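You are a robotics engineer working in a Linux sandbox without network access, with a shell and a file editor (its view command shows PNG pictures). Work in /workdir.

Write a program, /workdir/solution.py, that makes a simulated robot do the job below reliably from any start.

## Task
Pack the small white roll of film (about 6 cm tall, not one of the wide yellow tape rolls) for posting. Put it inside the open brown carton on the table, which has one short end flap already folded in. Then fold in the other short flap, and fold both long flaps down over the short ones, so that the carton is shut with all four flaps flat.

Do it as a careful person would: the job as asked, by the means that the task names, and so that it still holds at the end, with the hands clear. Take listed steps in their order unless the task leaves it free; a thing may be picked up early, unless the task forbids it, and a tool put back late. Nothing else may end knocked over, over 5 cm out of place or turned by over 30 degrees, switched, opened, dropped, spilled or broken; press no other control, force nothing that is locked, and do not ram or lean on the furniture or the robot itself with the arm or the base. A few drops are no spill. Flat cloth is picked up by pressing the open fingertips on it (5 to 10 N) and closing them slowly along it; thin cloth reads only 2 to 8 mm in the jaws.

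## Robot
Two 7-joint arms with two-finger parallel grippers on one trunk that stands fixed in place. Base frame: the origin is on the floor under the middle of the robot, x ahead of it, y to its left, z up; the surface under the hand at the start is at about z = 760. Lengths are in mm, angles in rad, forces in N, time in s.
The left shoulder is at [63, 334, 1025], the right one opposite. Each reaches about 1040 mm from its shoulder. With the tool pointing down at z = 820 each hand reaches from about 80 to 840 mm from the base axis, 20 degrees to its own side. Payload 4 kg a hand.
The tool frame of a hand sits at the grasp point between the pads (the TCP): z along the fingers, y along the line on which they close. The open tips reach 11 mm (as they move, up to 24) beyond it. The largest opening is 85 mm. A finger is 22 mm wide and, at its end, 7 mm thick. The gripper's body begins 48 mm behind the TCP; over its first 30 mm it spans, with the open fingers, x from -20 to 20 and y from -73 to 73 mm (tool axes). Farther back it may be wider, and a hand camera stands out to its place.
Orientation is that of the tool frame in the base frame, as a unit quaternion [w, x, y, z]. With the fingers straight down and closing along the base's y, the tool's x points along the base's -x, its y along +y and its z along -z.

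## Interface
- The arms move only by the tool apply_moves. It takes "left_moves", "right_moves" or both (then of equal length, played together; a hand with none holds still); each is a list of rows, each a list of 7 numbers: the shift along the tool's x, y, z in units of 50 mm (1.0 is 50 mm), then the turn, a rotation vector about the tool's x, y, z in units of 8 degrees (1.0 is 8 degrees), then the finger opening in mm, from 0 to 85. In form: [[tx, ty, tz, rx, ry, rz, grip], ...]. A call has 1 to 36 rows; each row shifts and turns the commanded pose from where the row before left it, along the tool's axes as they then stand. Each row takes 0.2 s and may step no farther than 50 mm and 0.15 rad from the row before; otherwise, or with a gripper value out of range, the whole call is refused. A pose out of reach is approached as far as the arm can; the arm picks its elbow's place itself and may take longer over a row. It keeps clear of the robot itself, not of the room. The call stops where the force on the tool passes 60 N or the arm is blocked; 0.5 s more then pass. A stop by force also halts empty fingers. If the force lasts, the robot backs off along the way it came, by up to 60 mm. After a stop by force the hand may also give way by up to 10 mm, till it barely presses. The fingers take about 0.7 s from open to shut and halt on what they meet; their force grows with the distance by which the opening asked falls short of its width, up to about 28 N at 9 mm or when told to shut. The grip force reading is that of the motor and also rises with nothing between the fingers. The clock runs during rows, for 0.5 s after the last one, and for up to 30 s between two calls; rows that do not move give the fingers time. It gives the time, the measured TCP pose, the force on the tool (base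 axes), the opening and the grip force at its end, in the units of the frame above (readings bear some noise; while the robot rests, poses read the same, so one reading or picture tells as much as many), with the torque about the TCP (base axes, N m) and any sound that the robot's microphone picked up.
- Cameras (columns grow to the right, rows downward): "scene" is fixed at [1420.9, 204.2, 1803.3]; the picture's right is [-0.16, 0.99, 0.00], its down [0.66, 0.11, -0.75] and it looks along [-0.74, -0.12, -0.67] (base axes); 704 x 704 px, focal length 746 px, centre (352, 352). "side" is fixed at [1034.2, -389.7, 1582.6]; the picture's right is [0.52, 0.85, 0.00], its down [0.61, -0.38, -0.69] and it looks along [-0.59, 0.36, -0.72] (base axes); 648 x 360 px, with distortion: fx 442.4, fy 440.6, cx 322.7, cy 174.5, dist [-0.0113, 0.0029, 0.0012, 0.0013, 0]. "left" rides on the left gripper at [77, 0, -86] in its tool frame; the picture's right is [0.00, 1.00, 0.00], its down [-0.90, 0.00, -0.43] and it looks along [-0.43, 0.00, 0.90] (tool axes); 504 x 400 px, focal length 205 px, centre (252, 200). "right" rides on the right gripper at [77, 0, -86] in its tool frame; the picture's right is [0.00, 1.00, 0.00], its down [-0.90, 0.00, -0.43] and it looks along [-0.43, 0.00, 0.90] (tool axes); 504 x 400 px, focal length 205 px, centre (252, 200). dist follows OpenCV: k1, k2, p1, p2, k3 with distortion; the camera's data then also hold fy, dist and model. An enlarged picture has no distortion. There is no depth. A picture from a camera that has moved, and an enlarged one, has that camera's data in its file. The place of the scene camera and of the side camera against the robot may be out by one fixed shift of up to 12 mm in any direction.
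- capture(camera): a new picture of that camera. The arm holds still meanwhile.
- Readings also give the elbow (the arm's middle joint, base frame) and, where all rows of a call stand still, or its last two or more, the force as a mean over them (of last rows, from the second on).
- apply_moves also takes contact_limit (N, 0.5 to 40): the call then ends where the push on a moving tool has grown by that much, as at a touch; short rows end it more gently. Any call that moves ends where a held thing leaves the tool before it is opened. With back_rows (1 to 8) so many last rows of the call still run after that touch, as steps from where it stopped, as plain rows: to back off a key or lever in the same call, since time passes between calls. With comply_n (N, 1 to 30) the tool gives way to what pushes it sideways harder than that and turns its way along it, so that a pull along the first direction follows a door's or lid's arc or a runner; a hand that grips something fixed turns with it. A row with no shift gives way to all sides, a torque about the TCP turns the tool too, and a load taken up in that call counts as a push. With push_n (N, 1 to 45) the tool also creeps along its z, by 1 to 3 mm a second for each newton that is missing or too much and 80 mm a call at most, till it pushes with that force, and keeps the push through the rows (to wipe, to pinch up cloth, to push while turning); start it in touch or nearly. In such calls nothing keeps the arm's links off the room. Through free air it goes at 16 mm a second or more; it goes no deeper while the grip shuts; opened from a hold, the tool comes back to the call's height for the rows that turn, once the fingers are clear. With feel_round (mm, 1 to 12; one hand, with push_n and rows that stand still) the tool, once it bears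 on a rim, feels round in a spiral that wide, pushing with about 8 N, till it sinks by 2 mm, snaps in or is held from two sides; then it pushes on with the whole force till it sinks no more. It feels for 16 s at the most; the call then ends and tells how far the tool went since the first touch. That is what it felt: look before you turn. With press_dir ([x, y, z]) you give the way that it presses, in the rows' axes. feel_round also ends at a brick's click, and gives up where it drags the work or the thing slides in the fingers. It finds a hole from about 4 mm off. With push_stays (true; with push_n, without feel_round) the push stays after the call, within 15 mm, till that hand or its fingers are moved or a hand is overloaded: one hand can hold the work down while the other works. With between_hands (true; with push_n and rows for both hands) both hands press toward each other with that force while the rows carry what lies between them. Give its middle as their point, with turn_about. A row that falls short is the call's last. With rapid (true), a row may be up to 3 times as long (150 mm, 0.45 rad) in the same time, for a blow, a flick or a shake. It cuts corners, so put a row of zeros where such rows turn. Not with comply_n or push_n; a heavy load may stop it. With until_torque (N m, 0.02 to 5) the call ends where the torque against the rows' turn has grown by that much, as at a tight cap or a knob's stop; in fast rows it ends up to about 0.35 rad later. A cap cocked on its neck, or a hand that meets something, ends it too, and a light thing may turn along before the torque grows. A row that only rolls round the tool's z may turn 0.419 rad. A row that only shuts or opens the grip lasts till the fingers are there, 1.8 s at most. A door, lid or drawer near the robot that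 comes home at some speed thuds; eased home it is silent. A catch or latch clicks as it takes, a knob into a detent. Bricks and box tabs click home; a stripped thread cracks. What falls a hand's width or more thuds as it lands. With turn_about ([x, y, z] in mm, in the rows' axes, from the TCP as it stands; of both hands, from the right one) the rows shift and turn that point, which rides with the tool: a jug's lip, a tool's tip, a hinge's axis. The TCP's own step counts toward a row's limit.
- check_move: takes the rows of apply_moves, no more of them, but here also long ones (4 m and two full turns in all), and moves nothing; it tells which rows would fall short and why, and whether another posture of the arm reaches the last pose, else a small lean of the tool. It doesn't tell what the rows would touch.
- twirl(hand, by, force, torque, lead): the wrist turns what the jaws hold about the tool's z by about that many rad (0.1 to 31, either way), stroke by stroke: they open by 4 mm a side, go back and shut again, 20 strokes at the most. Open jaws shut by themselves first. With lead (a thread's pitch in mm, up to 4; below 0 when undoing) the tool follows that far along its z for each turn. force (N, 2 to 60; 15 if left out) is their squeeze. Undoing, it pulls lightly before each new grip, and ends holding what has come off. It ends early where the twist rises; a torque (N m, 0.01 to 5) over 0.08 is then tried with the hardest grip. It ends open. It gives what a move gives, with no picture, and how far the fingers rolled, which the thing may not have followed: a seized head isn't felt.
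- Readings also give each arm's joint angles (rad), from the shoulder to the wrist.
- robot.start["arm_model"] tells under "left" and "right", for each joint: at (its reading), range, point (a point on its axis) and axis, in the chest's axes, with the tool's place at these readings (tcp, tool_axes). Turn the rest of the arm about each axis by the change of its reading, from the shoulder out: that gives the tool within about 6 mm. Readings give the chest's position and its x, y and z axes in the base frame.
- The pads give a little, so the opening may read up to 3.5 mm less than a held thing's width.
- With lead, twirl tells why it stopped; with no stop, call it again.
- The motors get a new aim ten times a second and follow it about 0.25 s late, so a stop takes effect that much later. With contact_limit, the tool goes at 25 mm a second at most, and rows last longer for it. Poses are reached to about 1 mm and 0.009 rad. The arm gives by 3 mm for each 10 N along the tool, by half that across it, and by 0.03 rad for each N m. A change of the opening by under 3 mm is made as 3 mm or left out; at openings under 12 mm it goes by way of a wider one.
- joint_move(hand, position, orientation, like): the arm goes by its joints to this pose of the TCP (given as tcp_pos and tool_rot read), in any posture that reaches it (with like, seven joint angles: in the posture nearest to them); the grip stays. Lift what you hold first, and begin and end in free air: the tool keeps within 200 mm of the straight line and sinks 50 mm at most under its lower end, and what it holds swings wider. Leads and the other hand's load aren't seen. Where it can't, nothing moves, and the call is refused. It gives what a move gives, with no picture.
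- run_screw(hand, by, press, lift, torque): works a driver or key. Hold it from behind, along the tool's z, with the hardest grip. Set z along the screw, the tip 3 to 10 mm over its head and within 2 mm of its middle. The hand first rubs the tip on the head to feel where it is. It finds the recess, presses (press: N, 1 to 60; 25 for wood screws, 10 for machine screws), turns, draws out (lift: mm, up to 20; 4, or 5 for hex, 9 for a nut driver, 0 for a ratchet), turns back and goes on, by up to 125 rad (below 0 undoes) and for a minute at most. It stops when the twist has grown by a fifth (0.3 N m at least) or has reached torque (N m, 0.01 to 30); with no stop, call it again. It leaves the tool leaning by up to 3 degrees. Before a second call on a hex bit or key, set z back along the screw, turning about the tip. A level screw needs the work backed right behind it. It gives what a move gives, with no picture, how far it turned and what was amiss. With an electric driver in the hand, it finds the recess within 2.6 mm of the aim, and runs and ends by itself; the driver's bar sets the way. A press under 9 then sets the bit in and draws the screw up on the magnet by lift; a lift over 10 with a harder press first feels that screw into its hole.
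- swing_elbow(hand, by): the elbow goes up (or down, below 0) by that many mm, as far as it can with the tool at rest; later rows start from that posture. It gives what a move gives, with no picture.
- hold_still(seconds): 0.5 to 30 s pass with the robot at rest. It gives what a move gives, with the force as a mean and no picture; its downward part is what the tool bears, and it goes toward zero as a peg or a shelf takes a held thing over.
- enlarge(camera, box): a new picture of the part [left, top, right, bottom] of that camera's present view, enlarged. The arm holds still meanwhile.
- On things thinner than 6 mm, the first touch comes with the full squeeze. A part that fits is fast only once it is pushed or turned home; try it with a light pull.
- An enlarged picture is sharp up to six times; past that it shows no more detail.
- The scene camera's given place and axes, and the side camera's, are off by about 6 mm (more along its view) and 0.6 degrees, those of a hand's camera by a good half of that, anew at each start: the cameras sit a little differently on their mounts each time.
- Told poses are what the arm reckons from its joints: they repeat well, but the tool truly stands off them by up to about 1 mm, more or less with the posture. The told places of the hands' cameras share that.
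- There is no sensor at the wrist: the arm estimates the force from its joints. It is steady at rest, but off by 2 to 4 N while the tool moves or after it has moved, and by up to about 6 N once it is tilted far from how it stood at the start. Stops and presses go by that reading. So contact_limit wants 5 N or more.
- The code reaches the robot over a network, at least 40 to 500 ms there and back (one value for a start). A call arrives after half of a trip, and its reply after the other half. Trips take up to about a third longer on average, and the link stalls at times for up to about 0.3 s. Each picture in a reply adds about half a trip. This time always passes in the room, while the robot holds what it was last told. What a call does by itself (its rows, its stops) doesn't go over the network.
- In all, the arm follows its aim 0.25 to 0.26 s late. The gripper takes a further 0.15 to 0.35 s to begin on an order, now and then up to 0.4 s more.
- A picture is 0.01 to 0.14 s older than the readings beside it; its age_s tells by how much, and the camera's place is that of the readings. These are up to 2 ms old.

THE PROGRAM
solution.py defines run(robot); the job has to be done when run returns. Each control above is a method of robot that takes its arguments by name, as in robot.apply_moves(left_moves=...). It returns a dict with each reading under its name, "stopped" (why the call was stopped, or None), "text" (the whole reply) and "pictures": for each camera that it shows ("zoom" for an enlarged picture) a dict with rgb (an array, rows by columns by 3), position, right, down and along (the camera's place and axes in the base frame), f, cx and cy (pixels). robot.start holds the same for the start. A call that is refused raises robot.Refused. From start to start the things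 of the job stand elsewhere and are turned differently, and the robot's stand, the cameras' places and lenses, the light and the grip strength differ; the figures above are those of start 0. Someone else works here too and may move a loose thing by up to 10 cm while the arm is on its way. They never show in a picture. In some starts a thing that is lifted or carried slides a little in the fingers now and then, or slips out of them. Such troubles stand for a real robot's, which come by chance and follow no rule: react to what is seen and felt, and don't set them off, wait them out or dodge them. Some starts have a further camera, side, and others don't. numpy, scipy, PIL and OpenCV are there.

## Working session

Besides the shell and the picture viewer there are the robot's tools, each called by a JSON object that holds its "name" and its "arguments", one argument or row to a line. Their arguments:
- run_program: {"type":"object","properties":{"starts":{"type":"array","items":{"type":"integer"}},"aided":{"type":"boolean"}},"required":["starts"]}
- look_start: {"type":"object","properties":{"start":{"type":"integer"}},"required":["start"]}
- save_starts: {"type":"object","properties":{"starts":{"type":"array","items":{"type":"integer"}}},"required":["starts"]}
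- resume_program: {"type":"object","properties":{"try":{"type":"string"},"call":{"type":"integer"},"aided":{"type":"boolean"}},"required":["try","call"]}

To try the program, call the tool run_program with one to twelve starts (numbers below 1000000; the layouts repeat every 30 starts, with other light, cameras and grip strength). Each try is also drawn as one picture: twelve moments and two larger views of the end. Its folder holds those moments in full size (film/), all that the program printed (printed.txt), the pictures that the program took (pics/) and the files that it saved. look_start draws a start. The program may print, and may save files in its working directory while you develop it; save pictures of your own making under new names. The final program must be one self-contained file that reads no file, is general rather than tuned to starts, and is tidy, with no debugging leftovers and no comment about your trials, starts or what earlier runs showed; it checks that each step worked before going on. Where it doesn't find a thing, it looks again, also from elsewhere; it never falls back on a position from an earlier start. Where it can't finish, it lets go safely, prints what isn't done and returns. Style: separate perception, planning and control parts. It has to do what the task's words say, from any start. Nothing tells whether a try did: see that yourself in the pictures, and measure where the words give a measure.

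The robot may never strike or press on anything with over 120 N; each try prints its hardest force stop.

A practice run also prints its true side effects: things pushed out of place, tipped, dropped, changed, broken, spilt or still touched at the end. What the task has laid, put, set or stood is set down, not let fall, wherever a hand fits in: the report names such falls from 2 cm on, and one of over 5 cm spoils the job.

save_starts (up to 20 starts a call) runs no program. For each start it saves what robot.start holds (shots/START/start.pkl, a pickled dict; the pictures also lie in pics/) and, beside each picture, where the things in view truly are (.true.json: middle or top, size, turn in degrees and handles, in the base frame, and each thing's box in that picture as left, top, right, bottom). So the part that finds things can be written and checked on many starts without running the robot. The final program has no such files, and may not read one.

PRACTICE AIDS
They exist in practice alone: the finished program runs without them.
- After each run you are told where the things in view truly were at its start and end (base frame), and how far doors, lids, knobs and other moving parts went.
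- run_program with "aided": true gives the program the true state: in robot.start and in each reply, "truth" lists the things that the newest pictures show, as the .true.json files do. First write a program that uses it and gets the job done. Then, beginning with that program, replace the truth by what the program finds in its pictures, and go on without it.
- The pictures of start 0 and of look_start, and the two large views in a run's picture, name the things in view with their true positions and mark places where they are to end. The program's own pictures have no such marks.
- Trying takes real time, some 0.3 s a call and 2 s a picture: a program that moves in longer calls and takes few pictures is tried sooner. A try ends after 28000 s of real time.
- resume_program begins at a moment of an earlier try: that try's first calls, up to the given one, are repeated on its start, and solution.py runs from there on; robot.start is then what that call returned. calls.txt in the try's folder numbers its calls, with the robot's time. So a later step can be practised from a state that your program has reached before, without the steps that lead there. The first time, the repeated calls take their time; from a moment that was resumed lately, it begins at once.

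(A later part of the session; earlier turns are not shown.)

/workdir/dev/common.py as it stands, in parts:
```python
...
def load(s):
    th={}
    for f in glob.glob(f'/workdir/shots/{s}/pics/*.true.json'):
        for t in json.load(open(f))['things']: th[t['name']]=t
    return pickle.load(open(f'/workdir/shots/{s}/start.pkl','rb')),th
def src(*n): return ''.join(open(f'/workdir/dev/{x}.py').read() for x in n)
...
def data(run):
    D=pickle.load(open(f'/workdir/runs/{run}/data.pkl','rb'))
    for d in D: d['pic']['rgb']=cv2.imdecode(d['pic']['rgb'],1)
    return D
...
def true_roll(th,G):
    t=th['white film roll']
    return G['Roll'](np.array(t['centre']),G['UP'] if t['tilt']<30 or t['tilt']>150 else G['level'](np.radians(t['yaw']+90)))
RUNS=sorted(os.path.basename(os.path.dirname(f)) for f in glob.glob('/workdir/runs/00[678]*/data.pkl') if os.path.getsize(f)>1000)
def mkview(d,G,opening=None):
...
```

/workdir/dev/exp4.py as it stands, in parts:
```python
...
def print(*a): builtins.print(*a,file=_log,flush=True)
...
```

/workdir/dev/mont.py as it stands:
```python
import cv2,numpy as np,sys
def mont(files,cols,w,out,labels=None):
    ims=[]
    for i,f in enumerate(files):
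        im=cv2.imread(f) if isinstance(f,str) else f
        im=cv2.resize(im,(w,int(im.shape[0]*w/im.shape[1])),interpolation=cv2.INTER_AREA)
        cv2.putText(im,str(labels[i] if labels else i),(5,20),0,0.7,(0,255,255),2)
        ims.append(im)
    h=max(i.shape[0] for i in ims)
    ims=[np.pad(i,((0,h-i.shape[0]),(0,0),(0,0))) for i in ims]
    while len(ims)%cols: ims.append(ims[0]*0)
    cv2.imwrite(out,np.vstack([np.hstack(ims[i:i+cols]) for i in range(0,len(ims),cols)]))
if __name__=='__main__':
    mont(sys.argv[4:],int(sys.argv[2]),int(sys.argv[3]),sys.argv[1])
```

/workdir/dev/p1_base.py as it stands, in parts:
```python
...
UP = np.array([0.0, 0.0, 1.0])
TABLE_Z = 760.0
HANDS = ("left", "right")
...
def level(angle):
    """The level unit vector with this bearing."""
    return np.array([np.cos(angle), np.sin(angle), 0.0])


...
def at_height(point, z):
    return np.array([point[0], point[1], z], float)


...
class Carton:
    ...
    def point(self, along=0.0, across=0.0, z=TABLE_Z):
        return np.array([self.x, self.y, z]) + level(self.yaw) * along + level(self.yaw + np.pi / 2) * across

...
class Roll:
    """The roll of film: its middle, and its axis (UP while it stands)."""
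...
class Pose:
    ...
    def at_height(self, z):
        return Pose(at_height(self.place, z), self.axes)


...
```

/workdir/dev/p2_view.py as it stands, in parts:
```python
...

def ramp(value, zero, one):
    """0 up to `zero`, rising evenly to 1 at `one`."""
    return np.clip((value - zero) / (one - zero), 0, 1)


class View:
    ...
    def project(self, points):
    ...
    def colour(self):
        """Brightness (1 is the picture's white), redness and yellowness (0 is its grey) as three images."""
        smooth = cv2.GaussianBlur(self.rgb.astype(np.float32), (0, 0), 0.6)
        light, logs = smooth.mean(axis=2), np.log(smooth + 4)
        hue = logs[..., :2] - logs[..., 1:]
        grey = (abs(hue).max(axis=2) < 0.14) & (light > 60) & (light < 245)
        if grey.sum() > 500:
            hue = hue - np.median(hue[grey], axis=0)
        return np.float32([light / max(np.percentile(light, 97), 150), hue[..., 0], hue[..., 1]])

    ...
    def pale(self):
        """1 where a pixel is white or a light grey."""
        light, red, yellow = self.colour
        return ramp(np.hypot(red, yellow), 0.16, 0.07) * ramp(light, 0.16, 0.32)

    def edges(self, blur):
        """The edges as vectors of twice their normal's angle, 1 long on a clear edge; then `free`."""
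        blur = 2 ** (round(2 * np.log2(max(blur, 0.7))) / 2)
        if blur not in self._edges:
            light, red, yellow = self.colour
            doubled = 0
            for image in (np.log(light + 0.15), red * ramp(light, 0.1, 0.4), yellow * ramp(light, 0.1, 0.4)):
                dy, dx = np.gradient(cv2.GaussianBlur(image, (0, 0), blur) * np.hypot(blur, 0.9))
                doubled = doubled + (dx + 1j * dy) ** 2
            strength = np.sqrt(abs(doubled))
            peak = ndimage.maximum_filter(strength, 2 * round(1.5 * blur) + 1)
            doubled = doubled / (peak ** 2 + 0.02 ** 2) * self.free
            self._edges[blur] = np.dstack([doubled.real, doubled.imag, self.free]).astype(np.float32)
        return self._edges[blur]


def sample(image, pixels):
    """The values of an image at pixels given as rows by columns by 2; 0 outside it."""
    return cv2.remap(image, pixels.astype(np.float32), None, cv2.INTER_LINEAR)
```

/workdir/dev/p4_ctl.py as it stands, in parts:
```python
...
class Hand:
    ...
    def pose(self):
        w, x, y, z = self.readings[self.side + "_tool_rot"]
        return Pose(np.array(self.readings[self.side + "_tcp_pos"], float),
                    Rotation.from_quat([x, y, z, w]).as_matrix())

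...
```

View /workdir/dev/a.png

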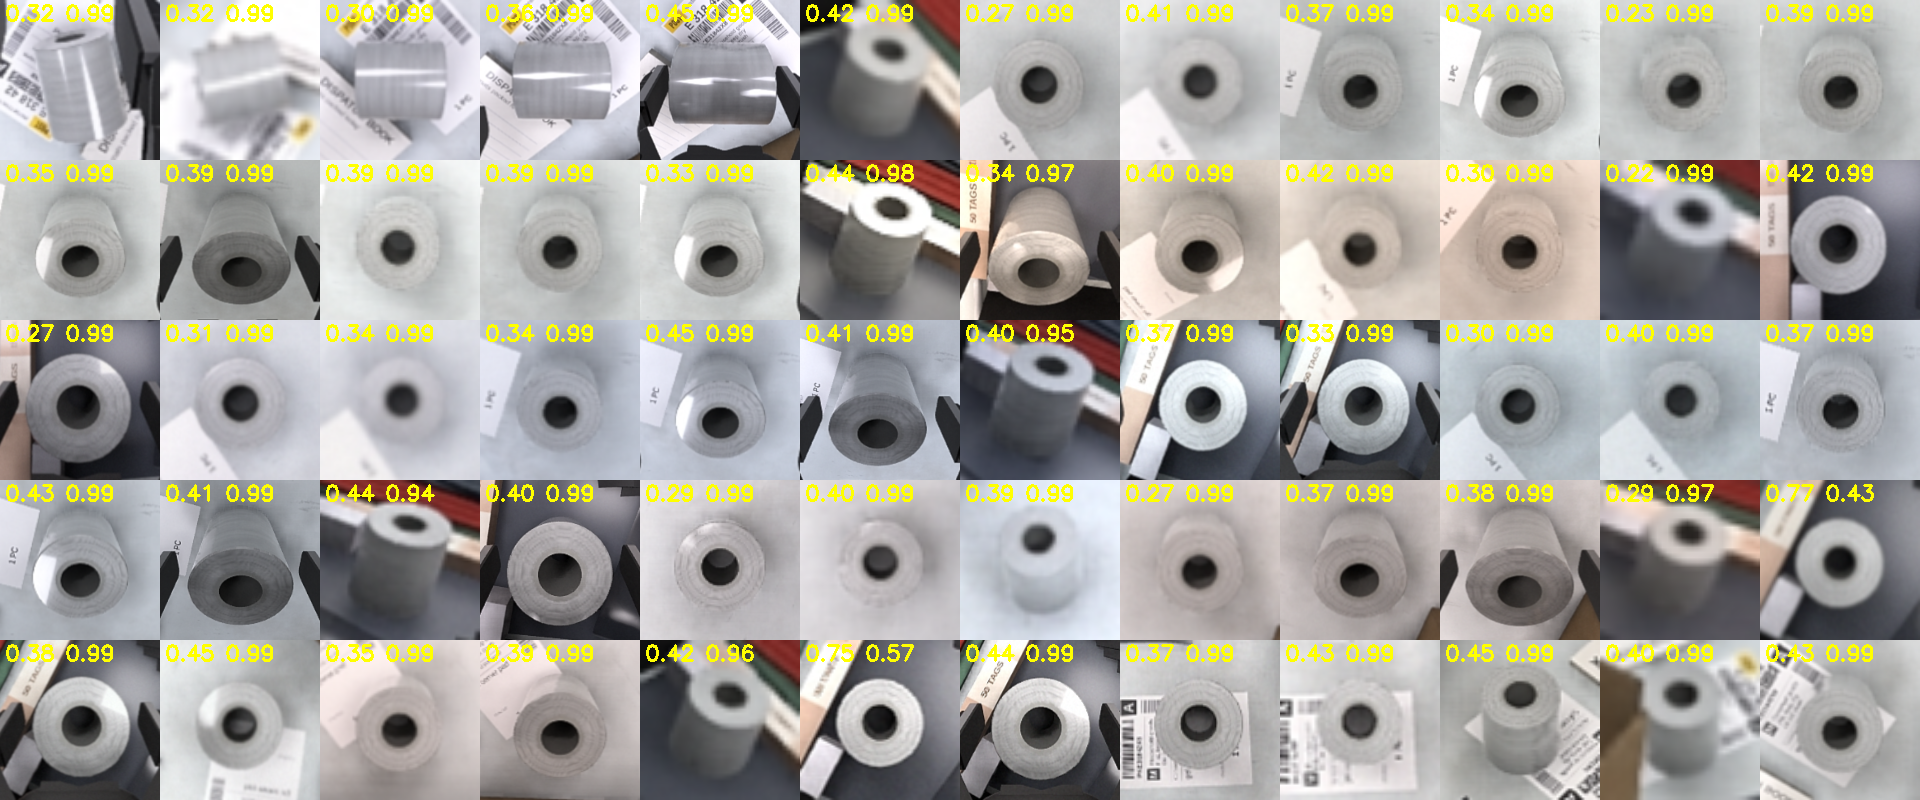

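```bash
cd /workdir/dev; cat > p2c_roll.py <<'E'

# ======================================================================================
# Perception: the roll, by its outline, its bore and its pale colour
# ======================================================================================

def unit(vectors):
    return vectors / np.maximum(np.linalg.norm(vectors, axis=-1, keepdims=True), 1e-6)


def edge_fit(edges, pixels, tangents):
    """For each row of pixels: how well edges run along the tangents there, and the share that is in view."""
    dx, dy = tangents[..., 0], tangents[..., 1]
    length = np.sqrt(dx * dx + dy * dy + 1e-6)
    found = sample(edges, pixels)
    fit = (found[..., 0] * (dy * dy - dx * dx) - found[..., 1] * 2 * dx * dy) / length
    return fit.sum(axis=1) / length.sum(axis=1), (found[..., 2] * length).sum(axis=1) / length.sum(axis=1)


def loop_fit(edges, loop):
    return edge_fit(edges, loop, np.roll(loop, -1, axis=1) - np.roll(loop, 1, axis=1))


def roll_terms(view, centres, axes, blur):
    sight = view.place - centres
    rise = (sight * axes).sum(axis=1, keepdims=True)
    axes, rise = axes * np.where(rise < 0, -1, 1), abs(rise)
    across = sight - rise * axes + [1e-3, 2e-3, 0]
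    frame = np.stack([unit(across), np.cross(axes, unit(across)), axes], axis=1)
    graze = np.arccos(np.minimum(Roll.RADIUS / np.linalg.norm(across, axis=1, keepdims=True), 0.99))
    end_on = (rise - Roll.HEIGHT / 2) / np.linalg.norm(sight, axis=1, keepdims=True)

    def pixels(radius, angle, height):
        local = np.broadcast_arrays(radius * np.cos(angle), radius * np.sin(angle), height * Roll.HEIGHT / 2)
        return view.project(centres[:, None] + np.stack(local, axis=-1) @ frame)

    arc, line = np.linspace(0, 1, 13), np.linspace(-1, 1, 6)[1:-1]
    near_rim = graze + arc * np.where(end_on > 0, 2 * (np.pi - graze), -2 * graze)
    angles = np.hstack([graze * (2 * arc - 1), graze + 0 * line, near_rim, 0 * line - graze])
    outline = pixels(Roll.RADIUS, angles, np.hstack([0 * arc - 1, line, 0 * arc + 1, -line]))
    edges = view.edges(blur)
    O, seen = loop_fit(edges, outline)
    O = O / np.maximum(seen, 0.7)
    T = np.roll(outline, -1, axis=1) - np.roll(outline, 1, axis=1)
    parts = np.array([edge_fit(edges, outline[:, a:b], T[:, a:b])[0] for a, b in ((0, 13), (13, 17), (17, 30), (30, 34))])
    middle = outline.mean(axis=1, keepdims=True)
    inner, outer = (middle + k * (outline - middle) for k in (0.8, 1.22))
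    free = sample(view.free, inner)
    mean = lambda a: (a * free).sum(axis=1) / (free.sum(axis=1) + 0.1)
    P = mean(sample(view.pale, inner))
    li, lo = sample(view.colour[0], inner), sample(view.colour[0], outer)
    Lt = mean(li)
    U = np.sqrt(mean((li - Lt[:, None]) ** 2)) / (Lt + .05)
    D = mean(ramp(abs(li - lo) / (li + .05), 0.02, 0.12))
    ring = np.linspace(0, 2 * np.pi, 12, endpoint=False)[None]
    B, _ = loop_fit(edges, pixels(Roll.BORE, ring, 1))
    face, hole = (sample(view.colour[0], pixels(radius, ring, 1)) for radius in (20.0, 8.0))
    C = ramp((face - hole) / (face + 0.05), 0.1, 0.5).mean(axis=1)
    F = face.std(axis=1) / (face.mean(axis=1) + .05)
    side = graze * np.linspace(-0.6, 0.6, 7)
    a, b = pixels(Roll.RADIUS, side, -0.35), pixels(Roll.RADIUS, side, 0.35)
    S, _ = edge_fit(edges, np.hstack([a, b]), np.hstack([b - a] * 2))
    la, lb = sample(view.colour[0], a), sample(view.colour[0], b)
    E = (abs(la - lb) / (la + lb + 0.1)).mean(axis=1)
    Pm = np.minimum(sample(view.pale, a), sample(view.pale, b)).mean(axis=1)
    return dict(O=O, Omin=parts.min(axis=0), P=P, Pm=Pm, Lt=Lt, U=U, D=D, B=B, C=C, F=F, S=S, E=E, end_on=end_on[:, 0], seen=seen)


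def roll_match(view, centres, axes, blur):
    T = roll_terms(view, centres, axes, blur)
    w = 0.6 * ramp(T['end_on'], 0.15, 0.6)
    return ramp(T['P'], 0.3, 0.8) * ((1 - w) * T['O'] + w * (T['B'] + T['C']) / 2)


def fit_roll(view, roll, reach=5.0):
    """The roll moved so as to fit a view best, and how well it then fits."""
    ray = unit(roll.centre - view.place)
    depth = min(np.linalg.norm(roll.centre - view.place) / 60, 8.0)
    steps = np.array([[x, y, z, t] for x in (-1, 0, 1) for y in (-1, 0, 1) for z in (-1, 0, 1)
                      for t in ((0,) if roll.stands else (-1, 0, 1))], float)
    scale = view.scale(roll.centre)
    for size in reach * 0.7 ** np.arange(8):
        centres = roll.centre + size * (steps[:, :3] * [1, 1, 0] + steps[:, 2:3] * ray * (2.0 if depth < 8 else 0.0))
        axes = Rotation.from_rotvec(steps[:, 3:] * UP * size / 35).apply(roll.axis)
        match = roll_match(view, centres, axes, scale * max(size / 2, 1.0)) - 1e-4 * abs(steps).sum(axis=1)
        roll = Roll(centres[match.argmax()], axes[match.argmax()])
    return float(match.max()), roll


def search_roll(view, around, radius, feet=(TABLE_Z,), count=6):
    """The best fits of the roll, standing or lying at the heights `feet`, within `radius` of a point."""
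    guesses = []
    for foot in feet:
        for step, rise, axes in ((5.0, Roll.HEIGHT / 2, [UP]),
                                 (8.0, Roll.RADIUS, [level(angle) for angle in np.arange(10) * np.pi / 10])):
            offsets = np.arange(-radius, radius, step)
            grid = at_height(around, foot + rise) + np.stack(np.meshgrid(offsets, offsets, [0.0]), axis=-1)[:, :, 0]
            blur = view.scale(grid.mean(axis=(0, 1))) * step / 2.5
            pixels = view.project(grid)
            patch = np.ones((2 * round(Roll.RADIUS / step) + 1,) * 2, np.float32)
            pale = cv2.blur(sample(view.pale * view.free, pixels), patch.shape)
            busy = cv2.blur(np.linalg.norm(sample(view.edges(blur), pixels)[..., :2], axis=2), patch.shape)
            rows, columns = np.nonzero((pale > 0.45) & (busy > 0.04) & (grid[..., 0] > 150))
            best, best_axis = np.zeros(pale.shape), np.zeros(grid.shape)
            for first in range(0, len(rows), 3000):
                cells = rows[first:first + 3000], columns[first:first + 3000]
                match = np.array([roll_match(view, grid[cells], np.tile(axis, (len(cells[0]), 1)), blur) for axis in axes])
                best[cells], best_axis[cells] = match.max(axis=0), np.array(axes)[match.argmax(axis=0)]
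            peaks = np.argwhere((best == ndimage.maximum_filter(best, 5)) & (best > 0.2))
            peaks = sorted(map(tuple, peaks), key=lambda cell: -best[cell])[:count]
            guesses += [Roll(grid[cell], best_axis[cell]) for cell in peaks]
    return sorted((fit_roll(view, guess) for guess in guesses), key=lambda fit: -fit[0])

E
cat > t8.py <<'E'
from common import *
exec(src('p1_base','p2_view','p2c_roll'))
from multiprocessing import Pool
cv2.setNumThreads(1)
def one(run):
    out=[]
    if isinstance(run,int):
        st,th=load(run);D=[dict(cam=c,tag='survey',pic=st['pictures'][c],truth=th,fresh=list(th)) for c in('scene','side')]
    else: D=data(run)
    for n,d in enumerate(D):
        if d['tag'] not in('survey','hover','pre','around','search','lost','relay','released','released2') or 'white film roll' not in d['truth']: continue
        r=true_roll(d['truth'],globals());v=mkview(d,globals());w=d['cam'] in HANDS;t=time.time()
        if not w and isinstance(run,str) and r.stands and n%3: continue
        if r.centre[2]<700 and w: continue
        if w: F=search_roll(v,r.centre+[13,-17,0],{'search':250,'lost':200,'hover':120}.get(d['tag'],70),(760,798,835),3)
        else: F=search_roll(v,np.array([650,0,760.]),650)
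        for m,f in F:
            T=roll_terms(v,f.centre[None],f.axis[None],v.scale(f.centre))
            p=v.project(f.centre);h=int(60*v.scale(f.centre));crop=cv2.resize(cv2.getRectSubPix(v.rgb[...,::-1].copy(),(2*h,2*h),tuple(map(float,p))),(64,64),interpolation=cv2.INTER_AREA)
            e=np.linalg.norm(p-v.project(r.centre))/v.scale(r.centre)
            out.append(dict(run=run,n=n,tag=d['tag'],w=w,m=m,stands=f.stands,tstands=r.stands,e=e,d=f.centre-r.centre,dt=(f.centre-r.centre)@v.pose.axes if w else None,ax=np.degrees(np.arccos(min(1,abs(f.axis@r.axis)))),T={k:float(x[0]) for k,x in T.items()},crop=crop,t=time.time()-t,vis='white film roll' in d['fresh'],c=f.centre))
    return out
with Pool(2) as p: R=sum(p.map(one,RUNS+list(range(0,40,2)),1),[])
pickle.dump(R,open('cands.pkl','wb'));print(len(R),np.percentile([r['t'] for r in R],[50,90,100]))
E
time OMP_NUM_THREADS=1 OPENBLAS_NUM_THREADS=1 python t8.py
```

```text
7591 [1.01357913 2.65365863 4.96937037]
real	6m16.654s
user	12m7.068s
sys	0m6.549s
```

```bash
cd /workdir/dev; cat > t9.py <<'E'
from common import *
np.set_printoptions(precision=2,suppress=True,linewidth=170)
R=pickle.load(open('cands.pkl','rb'))
G={}
for r in R: G.setdefault((r['run'],r['n']),[]).append(r)
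S={};bad=[]
for k,c in G.items():
    if not c[0]['vis']: continue
    good=[r for r in c if r['e']<(12 if r['w'] else 35) and r['ax']<25];wrong=[r for r in c if r['e']>(35 if r['w'] else 60)]
    g=max([r['m'] for r in good]+[0]);b=max([r['m'] for r in wrong]+[0]);top=max(c,key=lambda r:r['m'])
    S.setdefault((c[0]['tag'] if c[0]['w'] else 'fixed',bool(c[0]['tstands'])),[]).append([g,b,any(top is x for x in good),*(abs(top['dt']) if top['w'] else abs(top['d'])),top['ax']])
for k,v in sorted(S.items()):
    v=np.array(v);print(k,len(v),'ok',int(v[:,2].sum()),'true',np.percentile(v[:,0],[0,10,50]),'false',np.percentile(v[:,1],[50,90,100]),'err50',np.median(v[v[:,2]>0,3:],0),'max',v[v[:,2]>0,3:].max(0))
F=sorted([r for r in R if r['e']>(35 if r['w'] else 60)],key=lambda r:-r['m'])
Fw=[r for r in F if r['w']][:48];Ff=[r for r in F if not r['w']][:36]
mont([r['crop'] for r in Fw+Ff],12,130,'a.png',[f"{r['m']:.2f}{'S' if r['stands'] else 'L'}" for r in Fw+Ff])
E
python t9.py
```

```text
('around', False) 28 ok 24 true [0.   0.   0.63] false [0.32 0.39 0.46] err50 [2.54 1.76 4.1  0.71] max [26.25 11.6  12.99  4.94]
('around', True) 67 ok 66 true [0.29 0.7  0.78] false [0.37 0.55 0.6 ] err50 [2.12 1.33 2.21 0.  ] max [17.91  6.97 16.67  0.  ]
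('fixed', False) 64 ok 52 true [0.   0.   0.59] false [0.38 0.46 0.54] err50 [3.82 8.2  0.3  0.99] max [68.31 75.5  74.3   5.71]
('fixed', True) 58 ok 56 true [0.   0.57 0.72] false [0.43 0.49 0.54] err50 [5.54 6.59 1.   0.  ] max [35.82 29.01 74.    0.  ]
('hover', False) 28 ok 19 true [0.   0.14 0.68] false [0.37 0.46 0.49] err50 [1.88 0.98 5.59 0.36] max [16.2   4.9  20.6   2.13]
('hover', True) 67 ok 67 true [0.49 0.63 0.74] false [0.36 0.43 0.57] err50 [2.11 1.67 4.6  0.  ] max [21.84  7.1  25.95  0.  ]
('lost', False) 32 ok 20 true [0.   0.03 0.63] false [0.38 0.49 0.61] err50 [2.62 1.56 5.46 0.5 ] max [10.75  8.74 50.15  1.95]
('lost', True) 38 ok 37 true [0.   0.67 0.77] false [0.35 0.41 0.54] err50 [1.83 2.19 3.66 0.  ] max [10.5 12.9 16.3  0. ]
('pre', False) 28 ok 26 true [0.28 0.46 0.65] false [0.34 0.42 0.47] err50 [2.58 1.22 4.32 0.37] max [13.97  6.21 12.62  2.19]
('pre', True) 67 ok 67 true [0.43 0.7  0.78] false [0.35 0.42 0.52] err50 [1.94 1.37 2.69 0.  ] max [16.97  6.99 27.01  0.  ]
('released', False) 1 ok 1 true [0.73 0.73 0.73] false [0. 0. 0.] err50 [0.55 4.04 0.01 1.12] max [0.55 4.04 0.01 1.12]
('released', True) 22 ok 22 true [0.52 0.56 0.68] false [0.14 0.38 0.42] err50 [2.56 1.26 3.18 0.  ] max [10.67  3.35 19.03  0.  ]
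('released2', False) 1 ok 1 true [0.78 0.78 0.78] false [0. 0. 0.] err50 [0.44 5.84 1.25 0.33] max [0.44 5.84 1.25 0.33]
('released2', True) 22 ok 22 true [0.62 0.66 0.72] false [0.   0.34 0.52] err50 [5.12 1.18 5.87 0.  ] max [15.04  4.16 22.5   0.  ]
('search', False) 27 ok 17 true [0.   0.   0.59] false [0.43 0.51 0.6 ] err50 [2.86 1.45 7.74 0.59] max [ 5.13  9.47 26.52  2.19]
('search', True) 42 ok 39 true [0.   0.57 0.76] false [0.42 0.47 0.51] err50 [2.95 2.17 3.93 0.  ] max [ 8.38  7.51 18.38  0.  ]
```

View /workdir/dev/a.png

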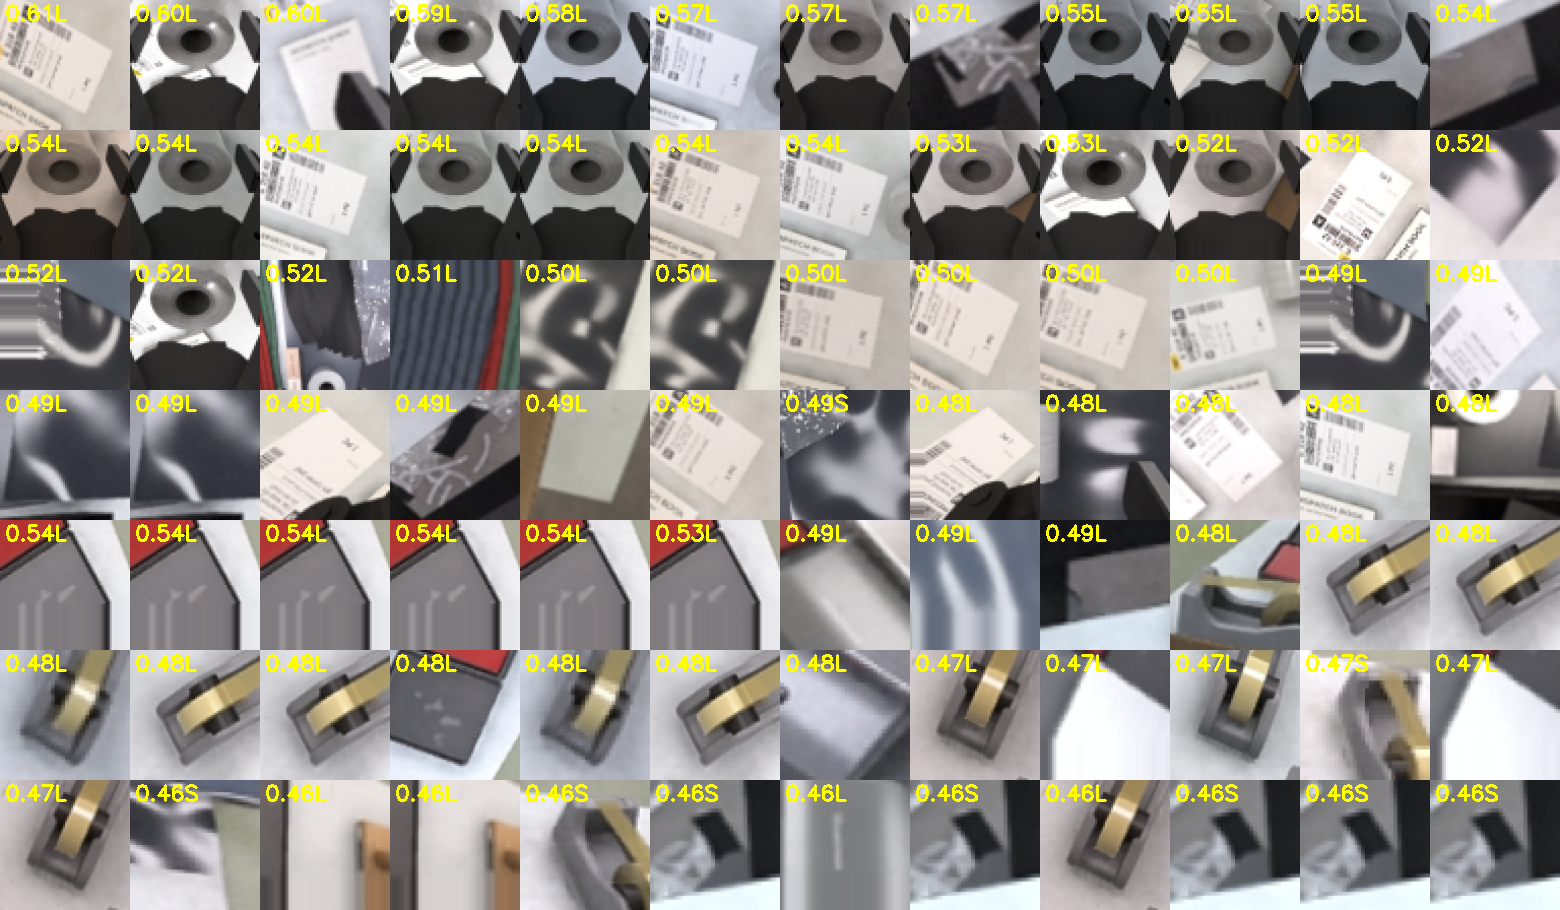

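```bash
cd /workdir/dev; cat > t10.py <<'E'
from common import *
np.set_printoptions(precision=2,suppress=True,linewidth=170)
R=pickle.load(open('cands.pkl','rb'))
K=list(R[0]['T']);print(' '*8,'   '.join(f'{k:3s}' for k in K))
for w in(True,False):
  for side in(True,False):
    sel=[r for r in R if r['w']==w and (r['T']['end_on']<.3)==side]
    for name,c in(('true',[r for r in sel if r['e']<(8 if w else 30) and r['ax']<10 and r['m']>.4]),('false',[r for r in sel if r['e']>(35 if w else 60) and r['m']>.38])):
        A=np.array([[r['T'][k] for k in K] for r in c]);print('wrist' if w else 'fixed','side' if side else 'end',name,len(c));print(np.percentile(A,[5,50,95] if name=='true' else [50,95],axis=0))
G={}
for r in R: G.setdefault((r['run'],r['n']),[]).append(r)
exec(src('p1_base','p2_view','p2c_roll'))
ims=[];lab=[];last=None
for (run,n),c in G.items():
    top=max(c,key=lambda r:r['m'])
    if c[0]['vis'] and isinstance(run,str) and not(top['e']<(12 if top['w'] else 35) and top['ax']<25):
        if last!=run: D=data(run);last=run
        d=D[n];v=mkview(d,globals());r=true_roll(d['truth'],globals());p=v.project(r.centre);h=int(70*v.scale(r.centre))
        ims.append(cv2.resize(cv2.getRectSubPix(v.rgb[...,::-1].copy(),(2*h,2*h),tuple(map(float,p))),(130,130)));lab.append(f"{fit_roll(v,r,8)[0]:.2f} {r.foot:.0f}")
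mont(ims,12,130,'a.png',lab)
E
python t10.py
```

```text
         O     Omin   P     Pm    Lt    U     D     B     C     F     S     E     end_on   seen
wrist side true 132
[[ 0.44  0.08  0.8   0.81  0.5   0.08  0.79 -0.23  0.    0.05  0.06  0.01 -0.25  0.77]
 [ 0.7   0.48  1.    1.    0.7   0.14  0.98  0.29  0.    0.11  0.25  0.02 -0.04  1.  ]
 [ 0.81  0.72  1.    1.    0.88  0.31  1.    0.83  0.31  0.29  0.41  0.1   0.2   1.  ]]
wrist side false 279
[[0.42 0.08 0.96 0.92 0.61 0.19 0.86 0.24 0.   0.12 0.06 0.07 0.06 1.  ]
 [0.51 0.31 1.   1.   1.03 0.48 0.99 0.74 0.18 0.33 0.22 0.3  0.18 1.  ]]
wrist end true 676
[[ 0.18 -0.35  0.8   0.06  0.54  0.03  0.35  0.31  0.92  0.02 -0.41  0.    0.65  0.95]
 [ 0.56  0.23  1.    1.    0.78  0.1   0.93  0.62  1.    0.05 -0.02  0.03  0.87  1.  ]
 [ 0.82  0.7   1.    1.    0.93  0.35  1.    0.81  1.    0.22  0.24  0.13  0.92  1.  ]]
wrist end false 85
[[ 0.11 -0.    0.93  0.77  0.54  0.3   0.77  0.43  0.84  0.22  0.    0.05  0.67  1.  ]
 [ 0.34  0.09  1.    1.    0.85  0.44  0.94  0.83  1.    0.4   0.22  0.41  0.89  1.  ]]
fixed side true 27
[[0.46 0.05 0.78 0.89 0.49 0.14 0.78 0.15 0.   0.07 0.05 0.01 0.01 1.  ]
 [0.59 0.38 0.99 1.   0.69 0.2  0.95 0.34 0.15 0.14 0.37 0.01 0.15 1.  ]
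 [0.74 0.65 1.   1.   0.78 0.36 1.   0.76 0.62 0.33 0.51 0.03 0.27 1.  ]]
fixed side false 111
[[0.43 0.05 1.   1.   0.48 0.09 0.86 0.26 0.   0.11 0.04 0.02 0.09 1.  ]
 [0.52 0.29 1.   1.   0.9  0.32 0.99 0.68 0.23 1.01 0.26 0.32 0.22 1.  ]]
fixed end true 83
[[ 0.28  0.02  0.84  0.84  0.5   0.15  0.69  0.46  0.54  0.02 -0.17  0.01  0.33  1.  ]
 [ 0.54  0.32  0.99  1.    0.65  0.3   0.89  0.72  1.    0.03 -0.01  0.05  0.68  1.  ]
 [ 0.77  0.67  1.    1.    0.78  0.42  1.    0.81  1.    0.16  0.33  0.08  0.92  1.  ]]
fixed end false 56
[[ 0.19 -0.03  0.88  0.98  0.48  0.24  0.74  0.37  0.82  0.29 -0.02  0.07  0.67  1.  ]
 [ 0.29  0.09  1.    1.    0.7   0.4   0.93  0.51  0.93  0.4   0.07  0.25  0.78  1.  ]]
```

View /workdir/dev/a.png

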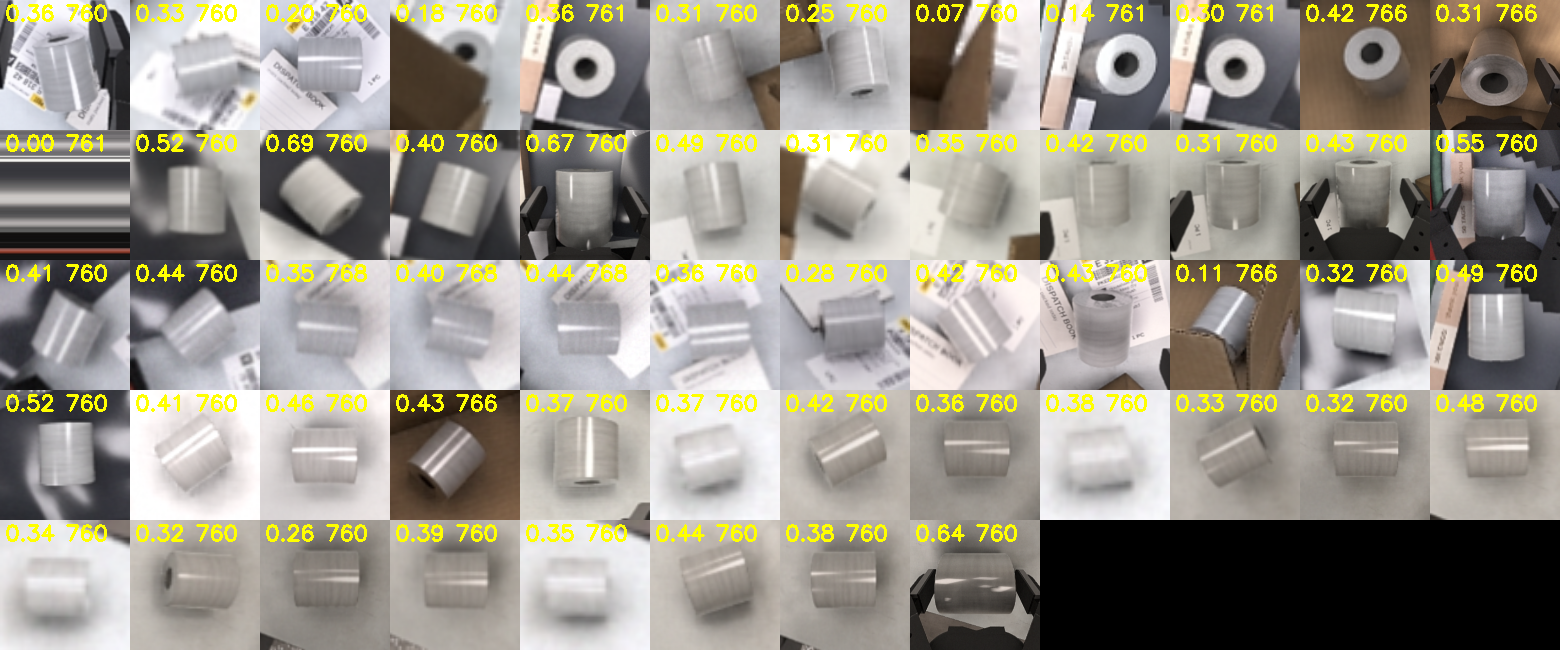

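```bash
cd /workdir/dev; python - <<'E'
s=open('p2_view.py').read()
s=s.replace("ramp(np.hypot(red, yellow), 0.16, 0.07) * ramp(light, 0.16, 0.32)","ramp(np.hypot(red, yellow), 0.24, 0.13) * ramp(light, 0.2, 0.38)")
s=s.replace("grey = (abs(hue).max(axis=2) < 0.14) & (light > 60) & (light < 245)","grey = (abs(hue).max(axis=2) < 0.16) & (light > 100) & (light < 245)")
s=s.replace("(peak ** 2 + 0.02 ** 2)","(peak ** 2 + M0 ** 2)").replace("def ramp","M0=0.01\ndef ramp")
open('p2_view.py','w').write(s)
s=open('p2c_roll.py').read()
a=s.index("    side = graze * np.linspace(-0.6");b=s.index("def fit_roll")
s=s[:a]+'''    side = graze * np.linspace(-0.65, 0.65, 15)
    G = np.log(0.1 + np.stack([sample(view.colour[0], pixels(Roll.RADIUS, side, h)) for h in (-0.65, 0.0, 0.65)]))
    G = G - np.median(G, axis=2, keepdims=True)
    prof = G.mean(axis=0)
    S = prof.var(axis=1) / (prof.var(axis=1) + 2 * G.var(axis=0).mean(axis=1) + 0.015 ** 2)
    Hi = prof.max(axis=1); Lo = -G.min(axis=(0, 2))
    return dict(O=O, Omin=parts.min(axis=0), Oend=np.minimum(parts[0],parts[2]), P=P, Lt=Lt, U=U, D=D, B=B, C=C, F=F, S=S, Hi=Hi, Lo=Lo, end_on=end_on[:, 0], seen=seen)


def roll_match(view, centres, axes, blur):
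    T = roll_terms(view, centres, axes, blur)
    w = ramp(T['end_on'], 0.2, 0.55)
    side = 0.6 * T['O'] + 0.15 * T['Omin'] + 0.3 * T['S'] - 0.2 * ramp(T['Lo'], 0.3, 0.7)
    end = 0.4 * T['O'] + 0.3 * (T['B'] + T['C']) - 0.3 * ramp(T['F'], 0.15, 0.4)
    return ramp(T['P'], 0.3, 0.8) * ((1 - w) * side + w * end)


'''+s[b:]
open('p2c_roll.py','w').write(s)
s=open('t8.py').read()
s=s.replace("if r.centre[2]<700 and w: continue","if r.centre[2]<700 and w: continue\n        if d['tag'] in('around','released2') or (r.stands and n%3): continue").replace("c=f.centre))","c=f.centre,a=f.axis))").replace("range(0,40,2)","range(0,40,5)")
open('t8.py','w').write(s)
E
time OMP_NUM_THREADS=1 OPENBLAS_NUM_THREADS=1 python t8.py; python t9.py; cp a.png b.png; python t10.py; python -c "
import cv2,numpy as np
cv2.imwrite('a.png',np.vstack([cv2.imread('b.png')[:650],cv2.imread('a.png')]))"
```

```text
2795 [1.64230347 3.88377571 5.85091066]
('fixed', False) 64 ok 53 true [0.   0.   0.63] false [0.44 0.5  0.55] err50 [3.95 7.9  0.3  1.11] max [69.   76.59 74.3   6.86]
('fixed', True) 26 ok 25 true [0.   0.67 0.73] false [0.48 0.52 0.55] err50 [5.66 5.43 1.   0.  ] max [35.82 17.   74.    0.  ]
('hover', False) 28 ok 23 true [0.   0.33 0.77] false [0.44 0.5  0.6 ] err50 [2.38 0.9  5.88 0.34] max [14.52  9.78 19.85  2.26]
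('hover', True) 5 ok 5 true [0.69 0.69 0.74] false [0.44 0.5  0.52] err50 [0.59 0.27 6.71 0.  ] max [2.47 1.5  7.3  0.  ]
('lost', False) 32 ok 31 true [0.   0.56 0.74] false [0.45 0.55 0.58] err50 [3.23 1.38 5.4  0.59] max [33.35 28.51 52.84  2.67]
('lost', True) 31 ok 30 true [0.   0.73 0.77] false [0.48 0.52 0.54] err50 [2.27 2.67 2.83 0.  ] max [10.5 12.9 16.3  0. ]
('pre', False) 28 ok 26 true [0.   0.43 0.66] false [0.37 0.47 0.5 ] err50 [1.75 1.06 4.87 0.53] max [14.21  4.99 18.24  2.38]
('released', False) 1 ok 1 true [0.75 0.75 0.75] false [0. 0. 0.] err50 [0.01 4.16 0.78 1.  ] max [0.01 4.16 0.78 1.  ]
('released', True) 22 ok 22 true [0.54 0.6  0.71] false [0.19 0.44 0.49] err50 [2.15 1.33 2.44 0.  ] max [10.32  3.54 13.19  0.  ]
('search', False) 27 ok 21 true [0.  0.  0.6] false [0.49 0.54 0.56] err50 [ 3.31  2.48 11.58  1.  ] max [24.88 21.77 55.09  5.57]
('search', True) 37 ok 37 true [0.67 0.72 0.78] false [0.49 0.54 0.59] err50 [2.58 2.5  3.67 0.  ] max [ 8.38  7.51 12.75  0.  ]
         O     Omin   Oend   P     Lt    U     D     B     C     F     S     Hi    Lo    end_on   seen
wrist side true 126
[[ 0.39  0.2   0.2   0.99  0.57  0.07  0.75 -0.13  0.    0.05  0.53  0.08  0.12 -0.16  1.  ]
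 [ 0.7   0.53  0.55  1.    0.74  0.12  0.97  0.33  0.    0.11  0.87  0.23  0.21  0.01  1.  ]
 [ 0.81  0.74  0.74  1.    0.87  0.23  1.    0.83  0.29  0.26  0.97  0.4   0.43  0.2   1.  ]]
wrist side false 751
[[0.29 0.04 0.06 0.99 0.66 0.14 0.7  0.05 0.   0.11 0.9  0.11 0.23 0.06 1.  ]
 [0.43 0.21 0.27 1.   1.01 0.43 0.92 0.56 0.29 0.52 0.98 0.9  0.33 0.22 1.  ]]
wrist end true 233
[[ 0.22 -0.36  0.02  0.85  0.58  0.03  0.38  0.32  0.9   0.01  0.09  0.01  0.01  0.82  1.  ]
 [ 0.59  0.32  0.38  1.    0.83  0.09  0.95  0.6   1.    0.04  0.56  0.08  0.09  0.9   1.  ]
 [ 0.85  0.78  0.84  1.    0.95  0.4   1.    0.79  1.    0.1   0.89  0.24  0.29  0.92  1.  ]]
wrist end false 18
[[0.17 0.01 0.04 1.   0.74 0.16 0.79 0.44 0.78 0.15 0.37 0.05 0.22 0.85 1.  ]
 [0.4  0.14 0.29 1.   0.94 0.22 0.95 0.69 0.93 0.16 0.72 0.18 0.43 0.87 1.  ]]
fixed side true 35
[[ 0.31  0.02  0.02  0.88  0.5   0.07  0.68 -0.03  0.    0.06  0.88  0.07  0.15  0.    1.  ]
 [ 0.54  0.27  0.34  1.    0.7   0.18  0.91  0.33  0.01  0.12  0.95  0.15  0.31  0.13  1.  ]
 [ 0.73  0.63  0.63  1.    0.82  0.33  1.    0.74  0.32  0.25  0.99  0.37  0.59  0.26  1.  ]]
fixed side false 367
[[ 0.27 -0.01  0.    1.    0.67  0.17  0.64 -0.02  0.    0.13  0.93  0.3   0.16  0.14  1.  ]
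 [ 0.42  0.12  0.17  1.    0.99  0.41  0.85  0.39  0.24  0.43  0.99  0.71  0.33  0.22  1.  ]]
fixed end true 48
[[0.41 0.06 0.15 0.82 0.53 0.12 0.7  0.4  0.46 0.02 0.41 0.04 0.06 0.34 1.  ]
 [0.57 0.3  0.54 0.98 0.66 0.23 0.92 0.71 1.   0.06 0.89 0.16 0.15 0.64 1.  ]
 [0.78 0.68 0.74 1.   0.79 0.37 1.   0.8  1.   0.19 0.98 0.28 0.55 0.89 1.  ]]
fixed end false 6
[[ 0.16 -0.25  0.25  0.81  0.57  0.24  0.69  0.55  0.53  0.15  0.25  0.08  0.18  0.73  1.  ]
 [ 0.29  0.15  0.26  0.82  0.59  0.24  0.93  0.56  0.82  0.16  0.27  0.17  0.35  0.8   1.  ]]
real	5m4.664s
user	9m41.981s
sys	0m4.395s
```

```bash
cd /workdir/dev; python - <<'E'
s=open('p2c_roll.py').read()
s=s.replace("side = graze * np.linspace(-0.65, 0.65, 15)","side = graze * np.linspace(-0.7, 0.7, 21)")
s=s.replace("    return dict(O=O,","""    Rg = np.median(G[..., 3:-3] - np.maximum(G[..., :-6], G[..., 6:]), axis=0).max(axis=1)
    Rm = (G[..., 3:-3] - np.maximum(G[..., :-6], G[..., 6:])).min(axis=0).max(axis=1)
    Ev = np.sqrt(G.var(axis=0).mean(axis=1))
    Bal = abs(prof[:, :5].mean(axis=1) - prof[:, -5:].mean(axis=1))
    Dk = mean(np.clip((lo - li) / (li + .05), -.15, .15))
    return dict(Rg=Rg, Rm=Rm, Ev=Ev, Bal=Bal, Dk=Dk, Oside=np.minimum(parts[1],parts[3]), O=O,""")
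open('p2c_roll.py','w').write(s)
E
cat > t11.py <<'E'
from common import *
exec(src('p1_base','p2_view','p2c_roll'))
np.set_printoptions(precision=2,suppress=True,linewidth=190)
R=[r for r in pickle.load(open('cands.pkl','rb')) if isinstance(r['run'],str) and r['T']['end_on']<.35 and (r['e']>(35 if r['w'] else 60) or (r['e']<(8 if r['w'] else 30) and r['ax']<10))]
last=None;ln=None
for r in R:
    if last!=r['run']: D=data(r['run']);last=r['run'];ln=None
    if ln!=r['n']: v=mkview(D[r['n']],globals());ln=r['n']
    r['T']={k:float(x[0]) for k,x in roll_terms(v,r['c'][None],r['a'][None],v.scale(r['c'])).items()};r['y']=r['e']<32
pickle.dump(R,open('c2.pkl','wb'))
E
python t11.py; cat > t12.py <<'E'
from common import *
from scipy import optimize
np.set_printoptions(precision=2,suppress=True,linewidth=190)
ramp=lambda v,a,b:np.clip((v-a)/(b-a),0,1)
R=pickle.load(open('c2.pkl','rb'));y=np.array([r['y'] for r in R]);T={k:np.array([r['T'][k] for r in R]) for k in R[0]['T']}
print(y.sum(),len(y))
for k in('Rg','Rm','Ev','Bal','Dk','Oside','Oend'): print(k,np.percentile(T[k][y],[5,25,50,95]),np.percentile(T[k][~y],[5,50,75,95]))
Fe=dict(O=T['O'],Oend=T['Oend'],Oside=T['Oside'],Omin=T['Omin'],Rg=ramp(T['Rg'],0,.08),Rm=ramp(T['Rm'],0,.06),Ev=ramp(T['Ev'],.02,.1),Bal=ramp(T['Bal'],.1,.5),S=T['S'],Lo=ramp(T['Lo'],.3,.7),D=T['D'],dark=ramp(T['Lt'],.55,.35),bright=ramp(T['Lt'],.85,1),P=T['P'],Dk=T['Dk']/.15)
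def fit(keys):
    X=np.column_stack([Fe[k] for k in keys]+[np.ones(len(y))]);s=2*y-1;w=np.where(y,4,1)
    r=optimize.minimize(lambda b:(w*np.logaddexp(0,-s*(X@b))).sum()+.05*(b[:-1]**2).sum(),np.zeros(X.shape[1]));z=X@r.x
    return r.fun,r.x,[(z[y]>t).mean() for t in np.sort(z[~y])[[-1,-5,-20]]]
keys=[]
for i in range(9):
    k=min((k for k in Fe if k not in keys),key=lambda k:fit(keys+[k])[0]);keys.append(k);f,b,rec=fit(keys);print(keys,round(f),b,np.array(rec))
E
python t12.py
```

```text
167 1932
Rg [0.01 0.05 0.1  0.36] [-0.02  0.01  0.03  0.12]
Rm [-0.01  0.01  0.03  0.2 ] [-0.05 -0.    0.    0.05]
Ev [0.01 0.02 0.03 0.07] [0.01 0.02 0.06 0.14]
Bal [0.01 0.05 0.12 0.37] [0.06 0.26 0.55 1.07]
Dk [-0.15 -0.15 -0.12  0.11] [-0.1  -0.03 -0.    0.06]
Oside [0.24 0.5  0.68 0.91] [-0.02  0.14  0.29  0.62]
Oend [0.12 0.31 0.5  0.73] [-0.11  0.03  0.1   0.23]
['O'] 399 [21.15 -9.3 ] [0.46 0.72 0.78]
['O', 'Rg'] 306 [ 20.16   3.33 -10.7 ] [0.66 0.77 0.86]
['O', 'Rg', 'Omin'] 266 [13.94  3.14  8.73 -9.44] [0.66 0.77 0.86]
['O', 'Rg', 'Omin', 'Dk'] 238 [ 16.61   3.01   8.26   1.84 -10.13] [0.65 0.79 0.88]
['O', 'Rg', 'Omin', 'Dk', 'Ev'] 216 [15.36  3.35  8.24  1.87 -2.9  -9.12] [0.77 0.82 0.93]
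['O', 'Rg', 'Omin', 'Dk', 'Ev', 'D'] 205 [ 12.79   3.4    7.43   2.03  -3.37   5.42 -12.2 ] [0.76 0.83 0.95]
['O', 'Rg', 'Omin', 'Dk', 'Ev', 'D', 'dark'] 189 [ 11.4    3.06   7.29   2.09  -3.52   7.07  -4.5  -12.36] [0.76 0.88 0.95]
['O', 'Rg', 'Omin', 'Dk', 'Ev', 'D', 'dark', 'Bal'] 184 [ 11.18   3.06   6.02   2.01  -3.34   7.39  -4.95  -1.23 -11.9 ] [0.74 0.87 0.95]
['O', 'Rg', 'Omin', 'Dk', 'Ev', 'D', 'dark', 'Bal', 'bright'] 175 [ 12.34   2.8    6.25   1.77  -3.     5.31  -5.39  -1.62  -2.96 -10.34] [0.74 0.9  0.97]
```

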